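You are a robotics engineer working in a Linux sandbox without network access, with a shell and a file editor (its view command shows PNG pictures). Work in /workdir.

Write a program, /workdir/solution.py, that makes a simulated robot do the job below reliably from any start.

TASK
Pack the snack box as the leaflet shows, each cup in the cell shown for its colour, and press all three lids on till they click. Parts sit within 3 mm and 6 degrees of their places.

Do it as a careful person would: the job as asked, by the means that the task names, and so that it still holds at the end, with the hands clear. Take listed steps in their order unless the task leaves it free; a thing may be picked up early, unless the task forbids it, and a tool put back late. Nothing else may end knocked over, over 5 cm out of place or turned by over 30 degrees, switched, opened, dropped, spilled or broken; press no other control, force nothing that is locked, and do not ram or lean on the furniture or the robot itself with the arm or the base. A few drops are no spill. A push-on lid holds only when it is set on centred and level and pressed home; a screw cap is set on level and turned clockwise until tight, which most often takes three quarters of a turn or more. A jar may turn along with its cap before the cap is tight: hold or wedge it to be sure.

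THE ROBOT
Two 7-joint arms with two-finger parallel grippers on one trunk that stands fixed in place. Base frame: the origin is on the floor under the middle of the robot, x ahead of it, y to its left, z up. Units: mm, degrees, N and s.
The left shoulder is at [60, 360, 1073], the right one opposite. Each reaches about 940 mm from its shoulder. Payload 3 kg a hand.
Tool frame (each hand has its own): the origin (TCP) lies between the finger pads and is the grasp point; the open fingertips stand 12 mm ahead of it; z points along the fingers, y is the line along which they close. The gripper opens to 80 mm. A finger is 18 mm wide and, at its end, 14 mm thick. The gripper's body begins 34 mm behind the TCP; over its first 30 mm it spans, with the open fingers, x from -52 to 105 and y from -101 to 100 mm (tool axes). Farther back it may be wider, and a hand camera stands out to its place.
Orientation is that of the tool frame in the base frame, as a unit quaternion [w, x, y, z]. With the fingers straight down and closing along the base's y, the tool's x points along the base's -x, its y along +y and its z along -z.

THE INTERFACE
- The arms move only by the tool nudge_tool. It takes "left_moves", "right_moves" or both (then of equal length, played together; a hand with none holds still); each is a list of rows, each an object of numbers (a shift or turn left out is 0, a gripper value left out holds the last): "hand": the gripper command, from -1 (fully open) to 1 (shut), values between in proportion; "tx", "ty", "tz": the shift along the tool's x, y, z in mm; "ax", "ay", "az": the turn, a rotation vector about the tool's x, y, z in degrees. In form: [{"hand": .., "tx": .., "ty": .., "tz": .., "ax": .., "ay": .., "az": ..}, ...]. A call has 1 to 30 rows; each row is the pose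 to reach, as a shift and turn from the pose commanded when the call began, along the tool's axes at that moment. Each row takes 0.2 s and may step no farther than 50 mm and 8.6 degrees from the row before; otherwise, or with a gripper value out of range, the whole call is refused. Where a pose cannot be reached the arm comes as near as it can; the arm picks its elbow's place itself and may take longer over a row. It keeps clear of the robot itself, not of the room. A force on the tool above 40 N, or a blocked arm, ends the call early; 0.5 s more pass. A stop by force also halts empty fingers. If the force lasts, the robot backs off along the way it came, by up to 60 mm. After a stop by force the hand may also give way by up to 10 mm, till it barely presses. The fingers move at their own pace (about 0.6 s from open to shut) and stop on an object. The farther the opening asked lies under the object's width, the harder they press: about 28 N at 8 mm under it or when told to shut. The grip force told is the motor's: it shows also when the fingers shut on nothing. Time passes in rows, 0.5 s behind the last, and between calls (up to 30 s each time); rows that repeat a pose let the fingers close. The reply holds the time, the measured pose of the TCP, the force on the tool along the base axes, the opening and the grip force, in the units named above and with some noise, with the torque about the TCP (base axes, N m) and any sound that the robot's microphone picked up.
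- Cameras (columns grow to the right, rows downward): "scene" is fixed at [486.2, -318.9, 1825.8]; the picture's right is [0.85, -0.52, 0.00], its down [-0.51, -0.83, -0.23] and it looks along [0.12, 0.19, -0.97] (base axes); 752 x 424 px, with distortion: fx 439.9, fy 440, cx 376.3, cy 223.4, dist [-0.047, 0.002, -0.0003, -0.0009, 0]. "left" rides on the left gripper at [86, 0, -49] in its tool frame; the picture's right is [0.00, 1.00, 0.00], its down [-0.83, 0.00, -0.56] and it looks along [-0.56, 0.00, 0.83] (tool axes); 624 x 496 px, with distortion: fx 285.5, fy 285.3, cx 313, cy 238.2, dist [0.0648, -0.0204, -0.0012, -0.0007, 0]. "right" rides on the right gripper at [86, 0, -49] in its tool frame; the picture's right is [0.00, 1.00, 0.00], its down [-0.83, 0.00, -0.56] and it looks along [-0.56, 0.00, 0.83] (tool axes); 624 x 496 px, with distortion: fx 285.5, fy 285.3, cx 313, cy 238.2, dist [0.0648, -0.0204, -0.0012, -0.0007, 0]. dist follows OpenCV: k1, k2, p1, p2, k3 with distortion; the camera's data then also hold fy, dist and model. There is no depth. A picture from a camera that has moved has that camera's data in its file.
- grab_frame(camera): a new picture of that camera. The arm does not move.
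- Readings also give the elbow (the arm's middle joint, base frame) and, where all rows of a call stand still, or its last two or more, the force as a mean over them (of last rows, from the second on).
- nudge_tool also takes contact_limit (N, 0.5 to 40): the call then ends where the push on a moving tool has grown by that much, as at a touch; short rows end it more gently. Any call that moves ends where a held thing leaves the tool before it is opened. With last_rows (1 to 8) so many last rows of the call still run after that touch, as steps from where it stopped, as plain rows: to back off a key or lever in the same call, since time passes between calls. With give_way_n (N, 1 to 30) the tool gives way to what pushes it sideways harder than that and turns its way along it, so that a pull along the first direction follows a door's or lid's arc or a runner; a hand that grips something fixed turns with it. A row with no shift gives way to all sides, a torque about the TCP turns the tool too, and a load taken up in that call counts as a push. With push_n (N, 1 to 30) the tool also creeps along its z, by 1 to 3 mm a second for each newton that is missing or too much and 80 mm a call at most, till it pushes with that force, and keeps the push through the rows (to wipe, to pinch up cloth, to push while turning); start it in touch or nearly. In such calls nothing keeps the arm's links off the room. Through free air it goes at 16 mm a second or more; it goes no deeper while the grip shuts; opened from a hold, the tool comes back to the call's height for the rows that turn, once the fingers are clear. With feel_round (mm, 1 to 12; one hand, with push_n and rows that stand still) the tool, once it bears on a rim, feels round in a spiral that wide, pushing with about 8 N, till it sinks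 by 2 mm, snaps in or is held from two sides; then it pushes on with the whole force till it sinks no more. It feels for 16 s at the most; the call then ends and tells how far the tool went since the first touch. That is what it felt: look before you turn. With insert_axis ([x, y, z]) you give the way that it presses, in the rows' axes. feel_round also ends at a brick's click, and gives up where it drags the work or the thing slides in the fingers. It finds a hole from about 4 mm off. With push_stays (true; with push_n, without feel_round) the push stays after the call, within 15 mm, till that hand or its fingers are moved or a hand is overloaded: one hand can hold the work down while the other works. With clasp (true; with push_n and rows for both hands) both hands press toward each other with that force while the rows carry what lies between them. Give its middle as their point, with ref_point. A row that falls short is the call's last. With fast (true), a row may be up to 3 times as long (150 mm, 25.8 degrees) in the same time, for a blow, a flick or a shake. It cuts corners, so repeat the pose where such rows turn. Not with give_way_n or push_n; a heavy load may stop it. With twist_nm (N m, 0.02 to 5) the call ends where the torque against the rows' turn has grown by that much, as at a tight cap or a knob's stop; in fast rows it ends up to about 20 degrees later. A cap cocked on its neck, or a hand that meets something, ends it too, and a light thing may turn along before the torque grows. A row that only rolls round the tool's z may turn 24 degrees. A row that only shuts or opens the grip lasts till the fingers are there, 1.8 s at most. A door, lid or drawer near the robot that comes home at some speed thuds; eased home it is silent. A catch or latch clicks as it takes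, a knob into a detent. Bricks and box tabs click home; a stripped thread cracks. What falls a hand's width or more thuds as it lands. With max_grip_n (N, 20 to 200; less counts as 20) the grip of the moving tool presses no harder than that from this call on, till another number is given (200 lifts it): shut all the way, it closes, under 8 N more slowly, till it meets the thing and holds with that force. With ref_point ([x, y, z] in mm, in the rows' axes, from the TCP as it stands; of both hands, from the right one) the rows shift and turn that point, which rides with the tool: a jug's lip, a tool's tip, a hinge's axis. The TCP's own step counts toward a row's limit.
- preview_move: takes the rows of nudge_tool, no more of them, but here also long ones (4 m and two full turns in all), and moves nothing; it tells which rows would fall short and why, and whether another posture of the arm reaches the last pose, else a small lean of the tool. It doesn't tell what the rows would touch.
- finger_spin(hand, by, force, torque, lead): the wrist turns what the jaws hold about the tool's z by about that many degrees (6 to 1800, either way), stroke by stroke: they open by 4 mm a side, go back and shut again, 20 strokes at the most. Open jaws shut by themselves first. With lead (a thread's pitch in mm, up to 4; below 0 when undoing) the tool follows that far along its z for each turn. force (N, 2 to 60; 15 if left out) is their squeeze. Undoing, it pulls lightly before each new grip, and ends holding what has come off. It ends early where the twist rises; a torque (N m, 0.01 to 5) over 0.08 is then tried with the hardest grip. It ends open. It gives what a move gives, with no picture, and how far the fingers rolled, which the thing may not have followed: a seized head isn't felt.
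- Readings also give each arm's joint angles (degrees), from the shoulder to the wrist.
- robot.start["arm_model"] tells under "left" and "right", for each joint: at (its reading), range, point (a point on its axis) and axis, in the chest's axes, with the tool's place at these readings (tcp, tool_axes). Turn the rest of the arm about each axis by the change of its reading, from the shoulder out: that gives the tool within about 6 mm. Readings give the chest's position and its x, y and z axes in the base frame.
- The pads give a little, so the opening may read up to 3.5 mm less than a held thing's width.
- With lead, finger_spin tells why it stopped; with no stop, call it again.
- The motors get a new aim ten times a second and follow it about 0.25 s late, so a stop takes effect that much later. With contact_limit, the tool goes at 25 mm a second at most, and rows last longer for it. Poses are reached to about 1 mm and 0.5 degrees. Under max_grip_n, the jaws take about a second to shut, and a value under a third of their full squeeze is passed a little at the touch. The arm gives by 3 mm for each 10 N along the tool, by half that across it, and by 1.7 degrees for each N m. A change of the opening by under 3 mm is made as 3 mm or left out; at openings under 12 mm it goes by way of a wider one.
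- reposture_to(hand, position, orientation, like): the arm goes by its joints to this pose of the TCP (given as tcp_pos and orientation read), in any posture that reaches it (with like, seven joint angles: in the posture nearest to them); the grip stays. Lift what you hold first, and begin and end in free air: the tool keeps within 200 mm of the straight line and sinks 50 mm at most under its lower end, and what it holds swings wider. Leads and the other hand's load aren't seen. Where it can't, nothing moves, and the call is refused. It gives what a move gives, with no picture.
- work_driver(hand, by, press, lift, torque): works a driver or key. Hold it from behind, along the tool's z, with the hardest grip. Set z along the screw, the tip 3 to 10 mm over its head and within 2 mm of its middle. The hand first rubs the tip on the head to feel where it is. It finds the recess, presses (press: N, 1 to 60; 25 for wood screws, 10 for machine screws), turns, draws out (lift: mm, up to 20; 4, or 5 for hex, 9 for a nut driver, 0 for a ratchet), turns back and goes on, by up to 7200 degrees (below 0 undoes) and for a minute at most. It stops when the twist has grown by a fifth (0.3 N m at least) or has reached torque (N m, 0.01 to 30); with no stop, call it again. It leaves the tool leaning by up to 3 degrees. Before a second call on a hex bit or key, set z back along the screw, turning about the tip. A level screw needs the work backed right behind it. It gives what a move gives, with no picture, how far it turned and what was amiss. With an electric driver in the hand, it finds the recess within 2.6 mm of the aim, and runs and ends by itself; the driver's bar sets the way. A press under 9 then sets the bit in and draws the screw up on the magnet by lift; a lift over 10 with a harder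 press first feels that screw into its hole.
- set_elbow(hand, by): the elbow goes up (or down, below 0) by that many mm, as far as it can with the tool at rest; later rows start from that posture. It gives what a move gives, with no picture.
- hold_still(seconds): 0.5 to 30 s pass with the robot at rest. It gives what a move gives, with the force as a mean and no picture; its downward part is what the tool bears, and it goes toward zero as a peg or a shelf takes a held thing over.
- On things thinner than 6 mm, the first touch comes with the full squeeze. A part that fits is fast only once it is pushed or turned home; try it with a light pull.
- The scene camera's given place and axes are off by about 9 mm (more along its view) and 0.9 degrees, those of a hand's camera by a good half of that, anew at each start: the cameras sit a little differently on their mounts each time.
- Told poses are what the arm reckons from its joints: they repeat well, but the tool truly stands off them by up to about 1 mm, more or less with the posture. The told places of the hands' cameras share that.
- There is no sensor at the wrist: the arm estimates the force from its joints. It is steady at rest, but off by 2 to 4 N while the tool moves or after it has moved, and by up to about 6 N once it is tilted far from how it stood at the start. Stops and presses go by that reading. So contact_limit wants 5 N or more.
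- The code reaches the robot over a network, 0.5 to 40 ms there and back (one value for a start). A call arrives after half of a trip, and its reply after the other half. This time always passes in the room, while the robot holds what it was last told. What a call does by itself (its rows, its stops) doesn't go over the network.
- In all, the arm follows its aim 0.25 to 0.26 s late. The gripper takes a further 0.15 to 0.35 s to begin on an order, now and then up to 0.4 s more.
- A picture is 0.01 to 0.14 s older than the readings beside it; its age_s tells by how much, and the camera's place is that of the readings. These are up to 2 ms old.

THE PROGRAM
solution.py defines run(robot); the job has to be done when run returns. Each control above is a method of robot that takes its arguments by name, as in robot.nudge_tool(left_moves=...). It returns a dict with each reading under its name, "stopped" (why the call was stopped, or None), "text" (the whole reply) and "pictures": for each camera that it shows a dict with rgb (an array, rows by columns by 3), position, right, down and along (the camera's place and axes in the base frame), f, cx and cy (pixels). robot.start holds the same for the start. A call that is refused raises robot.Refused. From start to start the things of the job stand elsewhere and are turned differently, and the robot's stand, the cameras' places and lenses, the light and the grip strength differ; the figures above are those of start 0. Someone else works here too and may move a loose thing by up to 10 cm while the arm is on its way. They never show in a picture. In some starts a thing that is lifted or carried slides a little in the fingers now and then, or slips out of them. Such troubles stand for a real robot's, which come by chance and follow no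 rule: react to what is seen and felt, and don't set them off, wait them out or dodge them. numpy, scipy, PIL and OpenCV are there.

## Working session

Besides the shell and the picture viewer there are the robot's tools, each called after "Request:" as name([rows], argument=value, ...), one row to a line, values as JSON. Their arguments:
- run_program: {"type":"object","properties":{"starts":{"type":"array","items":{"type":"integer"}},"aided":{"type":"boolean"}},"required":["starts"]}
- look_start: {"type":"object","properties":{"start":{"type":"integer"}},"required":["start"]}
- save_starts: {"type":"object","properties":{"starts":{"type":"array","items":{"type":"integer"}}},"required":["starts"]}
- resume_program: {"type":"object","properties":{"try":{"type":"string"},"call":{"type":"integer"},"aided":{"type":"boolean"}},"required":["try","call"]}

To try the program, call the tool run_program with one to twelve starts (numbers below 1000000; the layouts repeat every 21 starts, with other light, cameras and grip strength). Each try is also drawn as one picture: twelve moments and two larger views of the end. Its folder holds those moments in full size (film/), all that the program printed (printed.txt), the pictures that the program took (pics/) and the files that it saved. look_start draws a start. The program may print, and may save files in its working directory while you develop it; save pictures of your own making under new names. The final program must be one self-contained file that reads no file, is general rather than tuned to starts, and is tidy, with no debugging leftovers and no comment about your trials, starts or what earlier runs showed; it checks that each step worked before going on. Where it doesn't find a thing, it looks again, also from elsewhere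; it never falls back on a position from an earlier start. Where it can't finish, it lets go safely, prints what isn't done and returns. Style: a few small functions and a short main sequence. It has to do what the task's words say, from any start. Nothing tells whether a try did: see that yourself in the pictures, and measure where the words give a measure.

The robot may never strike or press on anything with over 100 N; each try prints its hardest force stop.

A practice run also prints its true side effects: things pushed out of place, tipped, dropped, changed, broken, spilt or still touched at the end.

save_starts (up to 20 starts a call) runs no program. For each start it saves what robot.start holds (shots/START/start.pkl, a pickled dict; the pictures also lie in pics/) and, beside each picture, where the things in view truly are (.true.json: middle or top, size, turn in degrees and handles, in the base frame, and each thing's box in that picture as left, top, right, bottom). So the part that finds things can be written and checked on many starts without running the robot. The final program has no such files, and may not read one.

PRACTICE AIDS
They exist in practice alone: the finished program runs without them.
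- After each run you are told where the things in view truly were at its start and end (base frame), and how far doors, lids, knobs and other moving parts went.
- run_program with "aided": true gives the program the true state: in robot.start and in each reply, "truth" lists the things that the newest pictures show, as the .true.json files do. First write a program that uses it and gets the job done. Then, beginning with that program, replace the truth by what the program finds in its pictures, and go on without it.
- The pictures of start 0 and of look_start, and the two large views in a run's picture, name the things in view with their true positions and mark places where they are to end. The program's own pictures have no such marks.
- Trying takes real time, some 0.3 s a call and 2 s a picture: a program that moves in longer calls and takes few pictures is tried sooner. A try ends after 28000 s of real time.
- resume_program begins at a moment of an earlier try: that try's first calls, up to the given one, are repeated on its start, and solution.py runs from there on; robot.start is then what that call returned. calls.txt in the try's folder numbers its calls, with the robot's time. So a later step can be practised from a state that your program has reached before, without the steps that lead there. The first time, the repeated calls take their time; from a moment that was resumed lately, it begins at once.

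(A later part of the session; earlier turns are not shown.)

View /workdir/tmp/m_scene_0.jpg

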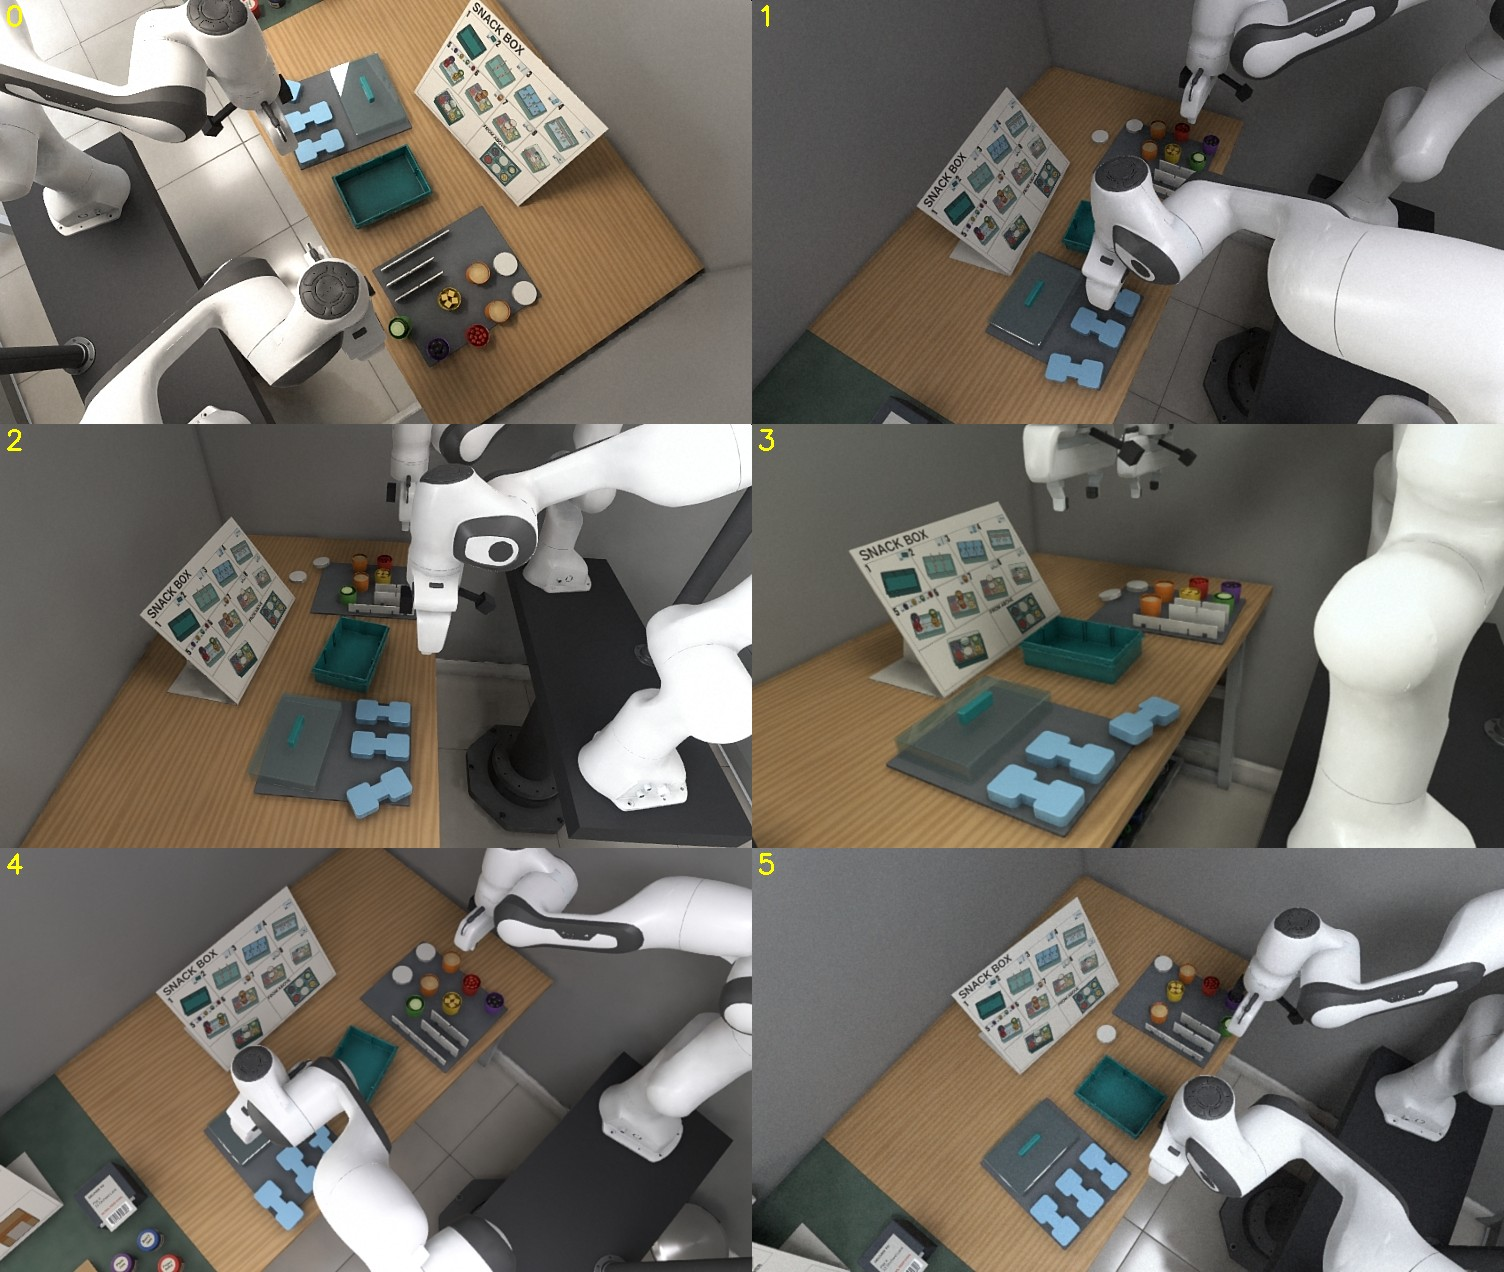

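View /workdir/tmp/m_right_0.jpg

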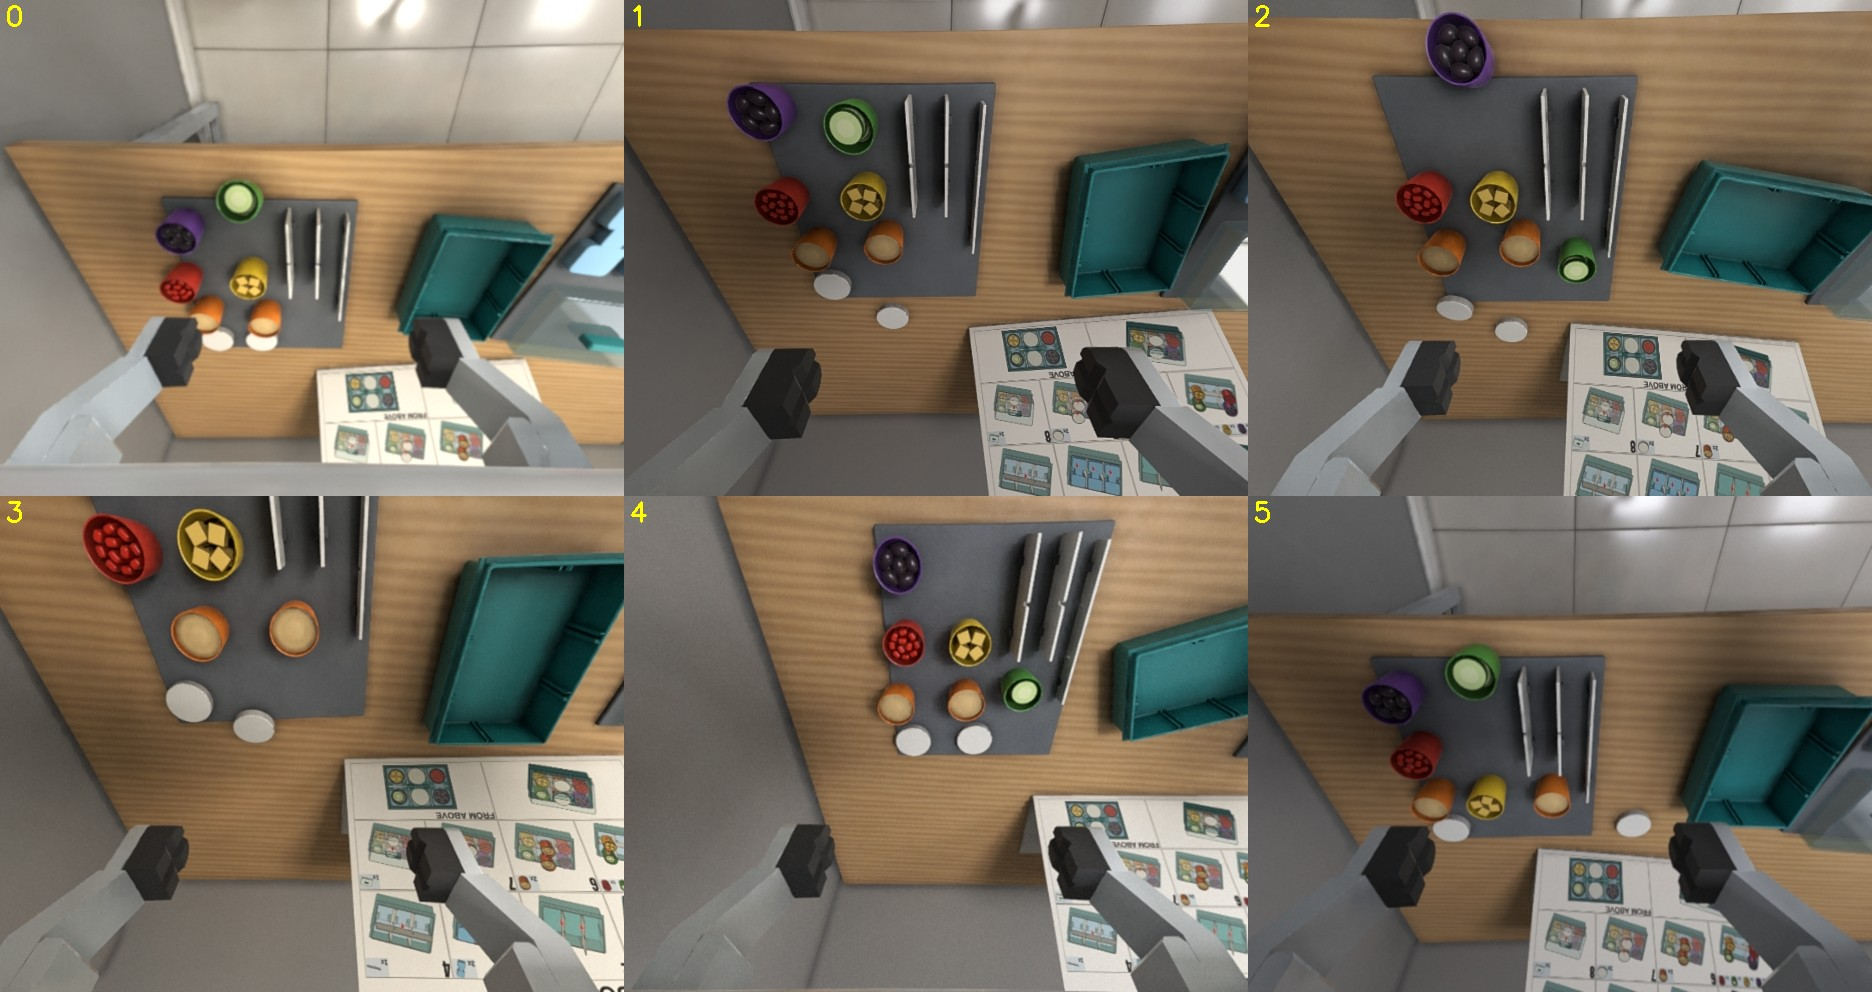

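View /workdir/tmp/m_scene_6.jpg

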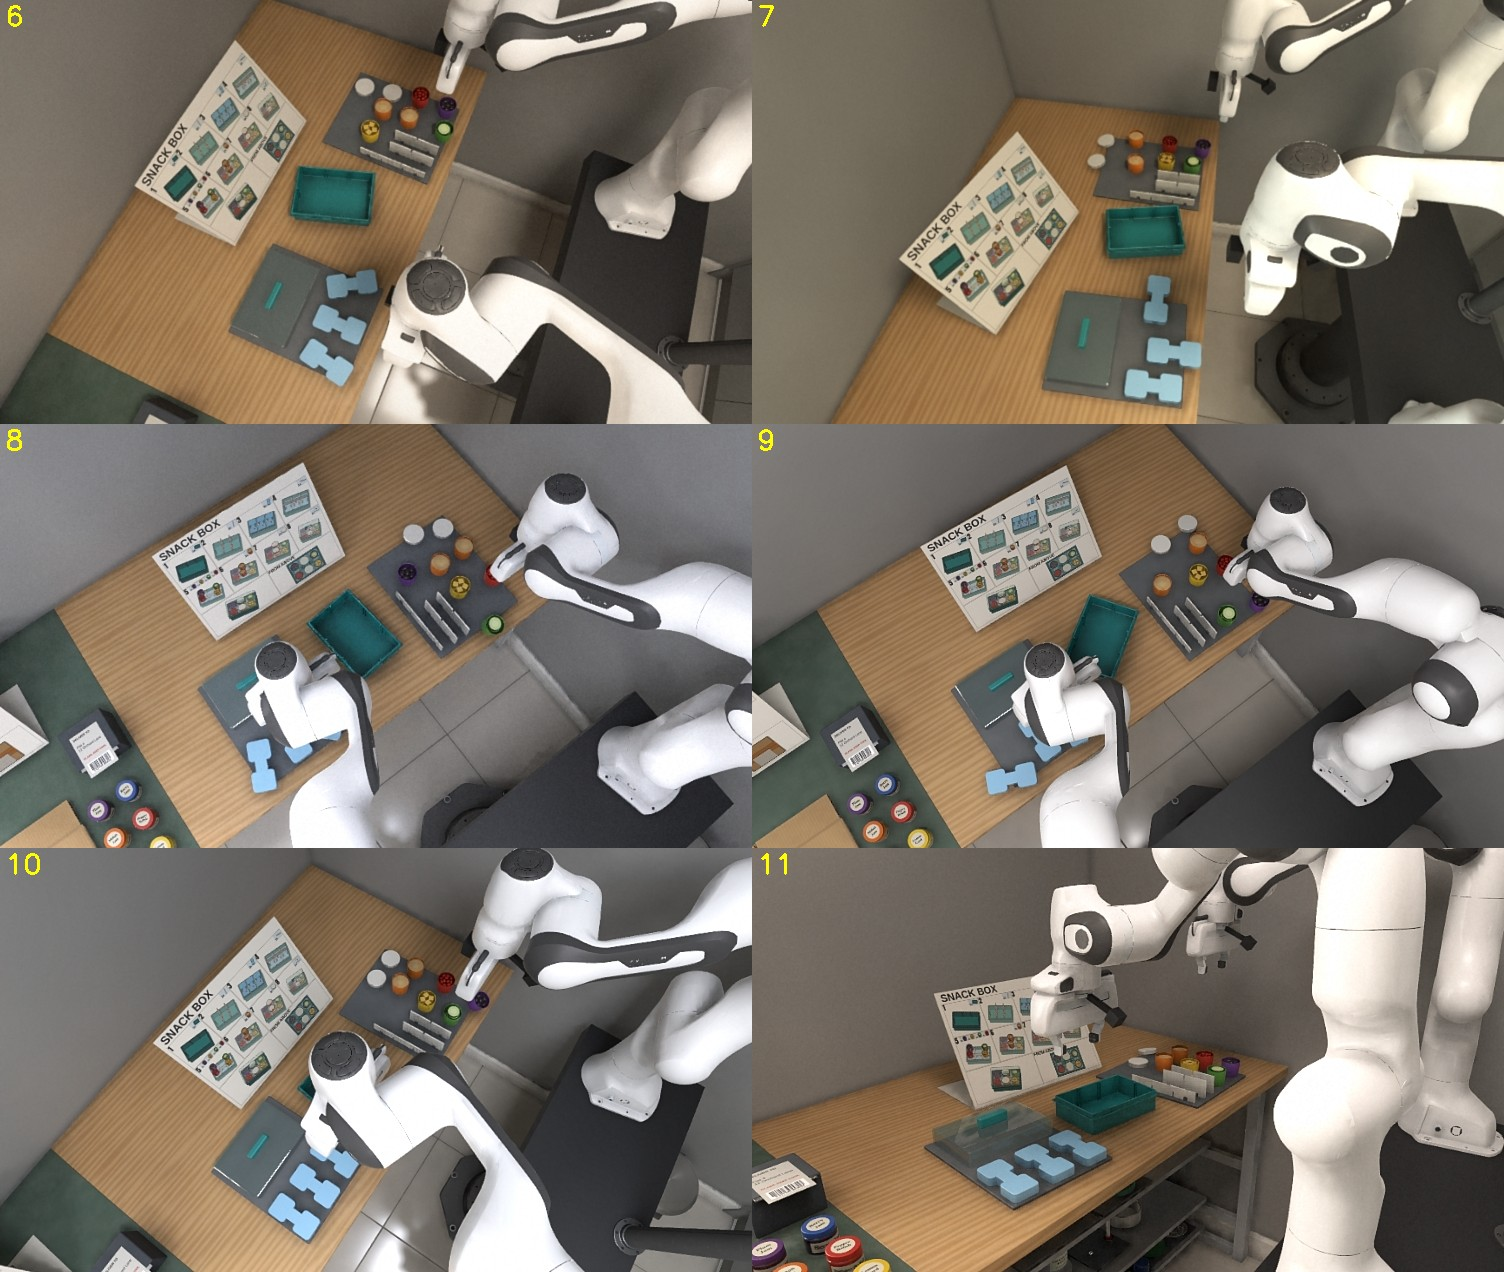

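```bash
cd /workdir; python3 - <<'E'
import pickle,numpy as np
from scipy.spatial.transform import Rotation as R
for i in range(20):
    s=pickle.load(open(f'/workdir/shots/{i}/start.pkl','rb'))
    o=[]
    for h in ['left','right']:
        p=s['pictures'][h]; q=s[h+'_orientation']; r=R.from_quat(q[1:]+q[:1]).as_matrix()
        o.append(f"{np.round(r.T@(p['position']-s[h+'_tcp_pos']),1)} {np.round(r.T@p['along'],2)} f{p['f']} c{p['cx']},{p['cy']} {p['rgb'].shape[:2]} {p['dist'][:2]}")
    p=s['pictures']['scene']
    print(i,o[0],'|',o[1][:40],p['f'],p['rgb'].shape[:2])
E
cat > base.py <<'E'
import numpy as np, cv2, pickle
from scipy.spatial.transform import Rotation as Rot

def down(yaw, pitch=0.0):
    """fingers down; tool x = -(cos yaw, sin yaw); pitch>0 swings the fingers toward the camera's side"""
    base = np.diag([-1.0, 1.0, -1.0])
    return Rot.from_euler('z', yaw, degrees=True).as_matrix() @ base @ Rot.from_euler('y', pitch, degrees=True).as_matrix()

class Arm:
    def __init__(s, robot, side):
        s.robot, s.side = robot, side
        s.take(robot.start)
        s.cp, s.cR = s.p.copy(), s.R.copy()
    def take(s, r):
        s.r = r
        s.p = np.array(r[s.side + '_tcp_pos'], float)
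        q = r[s.side + '_orientation']
        s.R = Rot.from_quat([q[1], q[2], q[3], q[0]]).as_matrix()
        s.force = np.array(r[s.side + '_contact_force'], float)
        s.opening = r[s.side + '_opening']
    def rows(s, p, R, step=40, turn=8, hand=None, hold=0):
        d = s.cR.T @ (np.asarray(p, float) - s.cp)
        a = Rot.from_matrix(s.cR.T @ R).as_rotvec(degrees=True)
        n = int(max(1, np.ceil(np.linalg.norm(d) / step), np.ceil(np.linalg.norm(a) / turn)))
        out = []
        for k in list(range(1, n + 1)) + [n] * hold:
            row = dict(zip(('tx', 'ty', 'tz', 'ax', 'ay', 'az'), map(float, np.r_[d, a] * k / n)))
            if hand is not None: row['hand'] = hand
            out.append(row)
        return out
    def move(s, p, R=None, step=40, turn=8, hand=None, hold=0, **kw):
        R = s.cR if R is None else R
        while True:
            rows = s.rows(p, R, step, turn, hand, hold)
            part = rows[:30]
            r = s.robot.nudge_tool(**{s.side + '_moves': part}, **kw)
            s.take(r)
            l = part[-1]
            s.cp = s.cp + s.cR @ [l['tx'], l['ty'], l['tz']]
            s.cR = s.cR @ Rot.from_rotvec([l['ax'], l['ay'], l['az']], degrees=True).as_matrix()
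            if r['stopped']:
                s.cp, s.cR = s.p.copy(), s.R.copy()
                break
            if len(rows) <= 30: break
        return r
    def look(s):
        return s.robot.grab_frame(camera=s.side)['pictures'][s.side]
E
cat > ex1.py <<'E'
def run(robot):
    L,Rr=Arm(robot,'left'),Arm(robot,'right')
    pics=[]
    def shot(a,p,R,hand=None):
        r=a.move(p,R,hand=hand,hold=1)
        print(p,'->',a.p,r['stopped'],list(r['pictures']))
        print(r['text'])
        g=robot.grab_frame(camera=a.side); print(g['text'])
        pics.append(g['pictures'][a.side])
    L.move([450,400,1050])
    for y in (-100,0,100):
        shot(Rr,[680,y,960],down(0,-10))
        shot(Rr,[650,y,880],down(0,-10))
    Rr.move([520,0,950],down(0))
    shot(Rr,[520,10,860],down(0))
    shot(Rr,[500,10,900],down(0,30))
    shot(Rr,[450,-100,850],down(0))
    shot(Rr,[430,-110,830],down(-80))
    shot(Rr,[430,-110,900],down(0))
    pickle.dump(pics,open('pics.pkl','wb'))
E
cat base.py ex1.py > solution.py
python3 - <<'E'
import pickle,cv2,numpy as np
s=pickle.load(open('/workdir/shots/12/start.pkl','rb'))
P=s['pictures']
a=np.zeros((496,752,3),np.uint8); a[:424]=P['scene']['rgb']
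cv2.imwrite('/workdir/tmp/a.png',np.hstack([a,P['left']['rgb'],P['right']['rgb']])[:,:,::-1])
E
```

```text
0 [ 85.8   0.9 -48.9] [-0.56 -0.    0.83] f285.5 c313.0,238.2 (496, 624) [ 0.0648 -0.0204] | [ 86.4   0.5 -48.7] [-0.56  0.    0.83]  439.9 (424, 752)
1 [ 86.7   0.4 -48.5] [-0.56 -0.    0.83] f285.5 c313.0,238.2 (496, 624) [ 0.0648 -0.0204] | [ 86.6  -0.  -48.7] [-0.56 -0.    0.83]  375.4 (424, 752)
2 [ 85.5   0.9 -48.6] [-0.56 -0.    0.83] f285.5 c313.0,238.2 (496, 624) [ 0.0648 -0.0204] | [ 86.2   0.8 -48.7] [-0.56  0.    0.83]  404.5 (424, 752)
3 [ 85.3   0.1 -48.6] [-0.56  0.    0.83] f285.5 c313.0,238.2 (496, 624) [ 0.0648 -0.0204] | [ 85.3   0.5 -48.7] [-0.56  0.    0.83]  515.9 (424, 752)
4 [ 85.4  -0.4 -48.5] [-0.56  0.    0.83] f285.5 c313.0,238.2 (496, 624) [ 0.0648 -0.0204] | [ 85.1  -0.4 -48.5] [-0.56  0.    0.83]  535.1 (424, 752)
5 [ 85.4   0.7 -48.6] [-0.56  0.    0.83] f285.5 c313.0,238.2 (496, 624) [ 0.0648 -0.0204] | [ 86.1   0.8 -48.4] [-0.56  0.    0.83]  393.4 (424, 752)
6 [ 85.6  -0.8 -48.7] [-0.56  0.    0.83] f285.5 c313.0,238.2 (496, 624) [ 0.0648 -0.0204] | [ 85.4  -0.  -48.5] [-0.56 -0.    0.83]  402.6 (424, 752)
7 [ 85.3  -0.2 -48.5] [-0.56  0.    0.83] f285.5 c313.0,238.2 (496, 624) [ 0.0648 -0.0204] | [ 85.8   0.4 -48.6] [-0.56  0.    0.83]  383.7 (424, 752)
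8 [ 86.    0.1 -47. ] [-0.56  0.    0.83] f285.5 c313.0,238.2 (496, 624) [ 0.0648 -0.0204] | [ 86.6  -0.8 -48.3] [-0.56  0.    0.83]  565.1 (424, 752)
9 [ 86.7  -0.7 -48.6] [-0.56  0.    0.83] f285.5 c313.0,238.2 (496, 624) [ 0.0648 -0.0204] | [ 86.2  -0.9 -48.7] [-0.56  0.    0.83]  565.1 (424, 752)
10 [ 84.9  -0.6 -48.5] [-0.56  0.    0.83] f285.5 c313.0,238.2 (496, 624) [ 0.0648 -0.0204] | [ 85.3   0.2 -48.5] [-0.56  0.    0.83]  400.4 (424, 752)
11 [ 85.6   1.1 -48.7] [-0.56  0.    0.83] f285.5 c313.0,238.2 (496, 624) [ 0.0648 -0.0204] | [ 86.6   0.8 -48.4] [-0.56  0.    0.83]  565.1 (424, 752)
12 [ 84.9  -0.1 -48.4] [-0.56 -0.    0.83] f285.5 c313.0,238.2 (496, 624) [ 0.0648 -0.0204] | [ 85.7   0.2 -48.6] [-0.56 -0.    0.83]  462.7 (424, 752)
13 [ 85.8   0.8 -48.6] [-0.56  0.    0.83] f285.5 c313.0,238.2 (496, 624) [ 0.0648 -0.0204] | [ 86.3   0.8 -48.4] [-0.56  0.    0.83]  538.2 (424, 752)
14 [ 86.   -0.8 -48.7] [-0.56 -0.    0.83] f285.5 c313.0,238.2 (496, 624) [ 0.0648 -0.0204] | [ 85.6  -0.3 -48.6] [-0.56 -0.    0.83]  558.8 (424, 752)
15 [ 85.    0.3 -48.4] [-0.56 -0.    0.83] f285.5 c313.0,238.2 (496, 624) [ 0.0648 -0.0204] | [ 83.1   0.9 -44.2] [-0.56 -0.    0.83]  496.1 (424, 752)
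16 [ 86.8  -0.4 -48.9] [-0.56 -0.    0.83] f285.5 c313.0,238.2 (496, 624) [ 0.0648 -0.0204] | [ 85.8  -0.4 -48.5] [-0.56 -0.    0.83]  563.2 (424, 752)
17 [ 87.    0.8 -48.7] [-0.56 -0.    0.83] f285.5 c313.0,238.2 (496, 624) [ 0.0648 -0.0204] | [ 86.9  -0.2 -48.6] [-0.56 -0.    0.83]  485.9 (424, 752)
18 [ 86.9   0.8 -47.8] [-0.56  0.    0.83] f285.5 c313.0,238.2 (496, 624) [ 0.0648 -0.0204] | [ 86.2   0.6 -48.5] [-0.56  0.    0.83]  565.1 (424, 752)
19 [ 86.7  -0.6 -48.5] [-0.56 -0.    0.83] f285.5 c313.0,238.2 (496, 624) [ 0.0648 -0.0204] | [ 85.9  -0.9 -48.6] [-0.56 -0.    0.83]  419.2 (424, 752)
```

View /workdir/tmp/a.png

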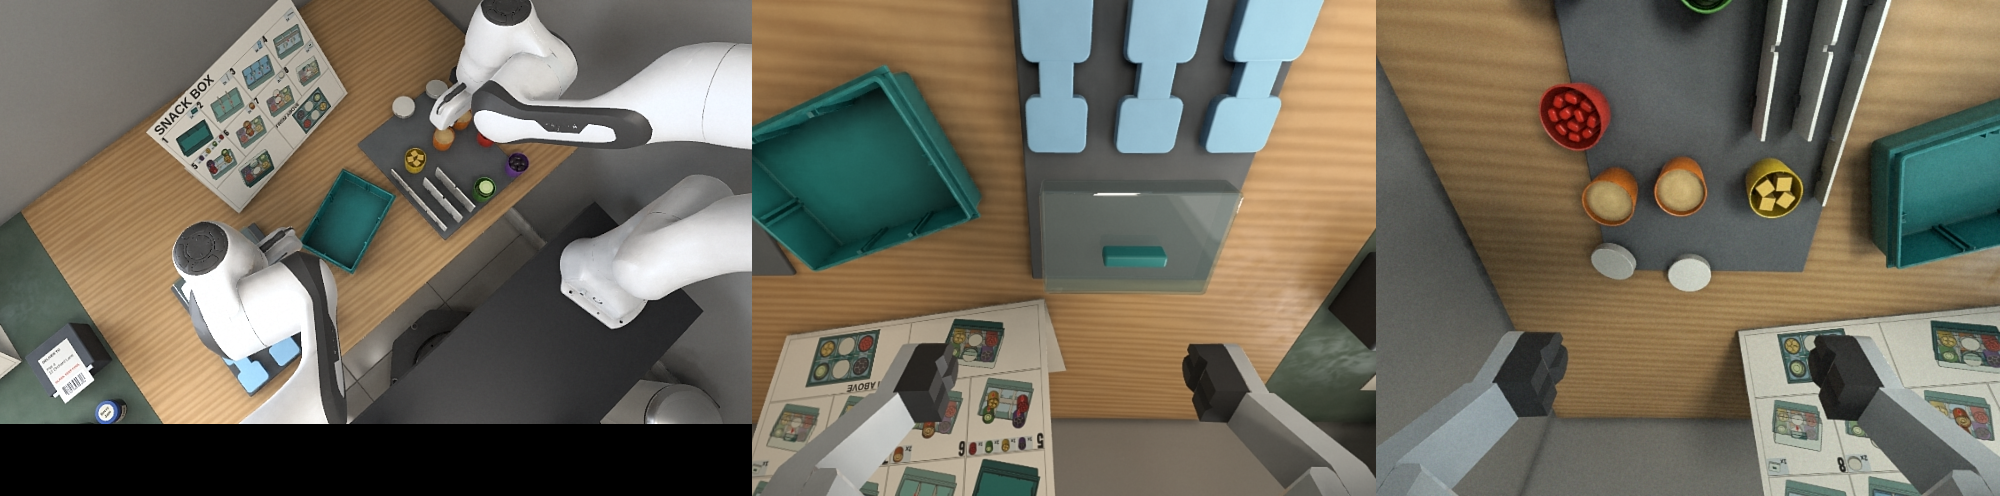

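```bash
cd /workdir; cat > dev.py <<'E'
import pickle,cv2,numpy as np,json
def ray(p,uv):
    K=np.array([[p['f'],0,p['cx']],[0,p['fy'],p['cy']],[0,0,1]])
    n=cv2.undistortPoints(np.array(uv,float).reshape(-1,1,2),K,np.array(p['dist'],float)).reshape(-1,2)
    d=n[:,:1]*p['right']+n[:,1:]*p['down']+p['along']
    return d/np.linalg.norm(d,axis=1,keepdims=True)
def onz(p,uv,z):
    d=ray(p,uv); return p['position']+d*((z-p['position'][2])/d[:,2:])
def tri(obs):
    A=np.zeros((3,3));b=np.zeros(3)
    for p,uv in obs:
        d=ray(p,uv)[0];M=np.eye(3)-np.outer(d,d);A+=M;b+=M@p['position']
    return np.linalg.solve(A,b)
E
python3 - <<'E'
from dev import *
P=pickle.load(open('/workdir/shots/12/start.pkl','rb'))['pictures']
print(tri([(P['scene'],(238,212)),(P['left'],(293,299))]))
print(tri([(P['scene'],(348,90)),(P['left'],(31,336)),(P['right'],(360,331))]))
for z in (900,950,1000): print(onz(P['scene'],[(147,128),(284,-3)],z))
E
```

```text
[696.63869685 195.48786593 769.00988617]
[ 785.36324578 -220.31259087  753.07120053]
[[ 930.26543204  220.05368282  900.        ]
 [ 997.39546553 -220.27888657  900.        ]]
[[ 894.30951865  215.32897048  950.        ]
 [ 957.84162989 -201.40339688  950.        ]]
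[[ 858.35360526  210.60425814 1000.        ]
 [ 918.28779424 -182.52790719 1000.        ]]
```

```bash
cd /workdir; cat > ex1.py <<'E'
def run(robot):
    L,Rr=Arm(robot,'left'),Arm(robot,'right')
    pics=[]
    def shot(a,p,R,hand=None):
        r=a.move(p,R,hand=hand,hold=1)
        print(p,'->',a.p,r['stopped'],list(r['pictures']))
        g=robot.grab_frame(camera=a.side)
        if not pics: print(r['text']); print(g['text']); print(r.keys())
        pics.append(g['pictures'][a.side])
    L.move([450,450,1050])
    for y,x in ((-130,810),(-20,790),(90,770)):
        shot(Rr,[x+60,y,1040],down(10,-10))
        shot(Rr,[x+20,y,970],down(10,-10))
        shot(Rr,[x-20,y,900],down(10,-10))
    Rr.move([620,0,950],down(0))
    shot(Rr,[520,10,860],down(0))
    shot(Rr,[570,10,880],down(0,30))
    shot(Rr,[450,-100,850],down(0))
    shot(Rr,[430,-200,830],down(-80))
    shot(Rr,[450,-200,860],down(-80,-20))
    shot(Rr,[430,-110,900],down(0))
    pickle.dump(pics,open('pics.pkl','wb'))
E
cat base.py ex1.py > solution.py
```

```text
(no output)
```

Request:
run_program(starts=[12], aided=true)

```text
start 12: the program ran to its end; ended at 31 s after 32 calls; force stops 1, the hardest at 43 N; side effects: none; picture: runs/003_start12/film.png
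truly, at the start (base frame, mm): snack box middle [518.0, 10.0, 767.0], turned 111.0 degrees; cooling block middle [421.0, 396.0, 758.0], turned -90.0 degrees; cooling block middle [421.0, 308.0, 758.0], turned -90.0 degrees; cooling block middle [421.0, 220.0, 758.0], turned -90.0 degrees; short divider middle [410.0, -195.0, 772.0], turned 0.0 degrees; short divider middle [410.0, -235.0, 772.0], turned 0.0 degrees; long divider middle [450.0, -155.0, 762.0], turned 0.0 degrees; pepper cup middle [461.0, -399.0, 770.0], turned -55.0 degrees; cucumber cup middle [364.0, -288.0, 770.0], turned -85.0 degrees; cheese cup middle [528.0, -213.0, 770.0], turned -70.0 degrees; olive cup middle [357.0, -395.0, 770.0], turned -28.0 degrees; hummus pot middle [527.0, -307.0, 770.0], turned 167.0 degrees; hummus pot middle [540.0, -380.0, 770.0], turned -90.0 degrees; dip lid middle [663.0, -297.0, 754.0], turned -12.0 degrees; dip lid middle [646.0, -398.0, 753.0], turned -101.0 degrees; snack box lid middle [593.0, 307.0, 778.0], turned -90.0 degrees
truly, at the end (base frame, mm): snack box middle [518.0, 10.0, 767.0], turned 111.0 degrees; cooling block middle [421.0, 396.0, 758.0], turned -90.0 degrees; cooling block middle [421.0, 308.0, 758.0], turned -90.0 degrees; cooling block middle [421.0, 220.0, 758.0], turned -90.0 degrees; short divider middle [346.0, -258.0, 772.0], turned 11.0 degrees; short divider middle [355.0, -297.0, 772.0], turned 11.0 degrees; long divider middle [380.0, -212.0, 762.0], turned 11.0 degrees; pepper cup middle [436.0, -448.0, 770.0], turned -44.0 degrees; cucumber cup middle [320.0, -357.0, 770.0], turned -75.0 degrees; cheese cup middle [467.0, -254.0, 770.0], turned -59.0 degrees; olive cup middle [333.0, -463.0, 770.0], turned -17.0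 degrees; hummus pot middle [484.0, -346.0, 770.0], turned 178.0 degrees; hummus pot middle [511.0, -415.0, 770.0], turned -79.0 degrees; dip lid middle [616.0, -310.0, 754.0], turned -2.0 degrees; dip lid middle [622.0, -412.0, 752.0], turned -86.0 degrees; snack box lid middle [593.0, 307.0, 778.0], turned -90.0 degrees
[870, -130, 1040] -> [ 852.7 -137.3 1038.5] None []
t: 5.5
left_tcp_pos: [450.6, 449.7, 1049.9]
left_orientation: [0.0, -0.001, 1.0, 0.0]
left_contact_force: [2.5, -2.2, -0.9]
left_ft_torque: [0.14, 0.31, 0.0]
left_opening: 79.9
left_gripper_force: 0.1
left_joint angles: [-2.8, -24.7, -9.8, 147.0, -4.8, 57.4, -8.9]
left_elbow: [1.1, 371.1, 1394.1]
right_tcp_pos: [852.7, -137.3, 1038.5]
right_orientation: [0.083, -0.084, 0.993, 0.006]
right_contact_force: [0.7, -0.9, 0.2]
right_ft_torque: [0.18, 0.09, 0.05]
right_opening: 79.9
right_gripper_force: 0.1
right_joint angles: [14.5, 64.0, 5.7, 24.9, -6.5, 81.7, 7.3]
right_elbow: [367.9, -272.0, 1138.1]
right hand out of reach, approached as far as the arm can: row 11 (row 11: the arm is stretched; short by 18.0 mm and 1.0 degrees)
right joints allow a turn about the tool's z of: [110.0, -220.0]
chest position: [0.2, -0.1, 1073.0]
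chest axes: [[1.0, 0.0001, -0.0001], [-0.0001, 1.0, 0.0], [0.0001, 0.0, 1.0]]
taken
dict_keys(['stopped', 'text', 't', 'left_tcp_pos', 'left_orientation', 'left_contact_force', 'left_ft_torque', 'left_opening', 'left_gripper_force', 'left_joint angles', 'left_elbow', 'right_tcp_pos', 'right_orientation', 'right_contact_force', 'right_ft_torque', 'right_opening', 'right_gripper_force', 'right_joint angles', 'right_elbow', 'right hand out of reach, approached as far as the arm can', "right joints allow a turn about the tool's z of", 'chest position', 'chest axes', 'truth', 'pictures'])
[830, -130, 970] -> [ 811.9 -137.4  969.2] None []
[790, -130, 900] -> [ 771.8 -137.3  899.4] None []
[850, -20, 1040] -> [ 823.3  -43.2 1018.3] None []
[810, -20, 970] -> [783.8 -43.4 948.8] None []
[770, -20, 900] -> [742.6 -43.5 878.5] None []
[830, 90, 1040] -> [788.8  40.2 984.8] None []
[790, 90, 970] -> [748.4  40.3 915.2] None []
[750, 90, 900] -> [708.6  40.1 845.4] None []
[520, 10, 860] -> [477.6 -38.6 807.1] None []
[570, 10, 880] -> [527.7 -38.7 826.2] None []
[450, -100, 850] -> [ 407.3 -145.7  799.1] None []
[430, -200, 830] -> [ 398.8 -231.1  791.2] stopped in row 11 (right hand): the force on the tool passed its limit at 43 N (the readings are from after the stop); the commanded pose is now the measured one []
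[450, -200, 860] -> [ 450.  -199.1  859.9] None []
[430, -110, 900] -> [ 429.8 -108.6  900.2] None []
```

```bash
cd /workdir; ls runs/003_start12 runs/003_start12/pics | head -70; python3 - <<'E'
from dev import *
P=pickle.load(open('runs/003_start12/pics.pkl','rb'))
ims=[p['rgb'][::-1,::-1,::-1] for p in P[:9]]
cv2.imwrite('tmp/a.jpg',np.vstack([np.hstack([ims[6+k],ims[3+k],ims[k]]) for k in range(3)]),[1,92])
ims=[p['rgb'][:,:,::-1] for p in P[9:]]
cv2.imwrite('tmp/b.jpg',np.vstack([np.hstack(ims[:3]),np.hstack(ims[3:6])]),[1,92])
E
```

```text
runs/003_start12:
calls.txt
film
film.png
pics
pics.pkl
printed.txt
solution.py

runs/003_start12/pics:
000_left.json
000_left.png
000_right.json
000_right.png
000_scene.json
000_scene.png
004_right.json
004_right.png
006_right.json
006_right.png
008_right.json
008_right.png
010_right.json
010_right.png
013_right.json
013_right.png
015_right.json
015_right.png
017_right.json
017_right.png
019_right.json
019_right.png
022_right.json
022_right.png
025_right.json
025_right.png
027_right.json
027_right.png
030_right.json
030_right.png
032_right.json
032_right.png
034_right.json
034_right.png
037_right.json
037_right.png
```

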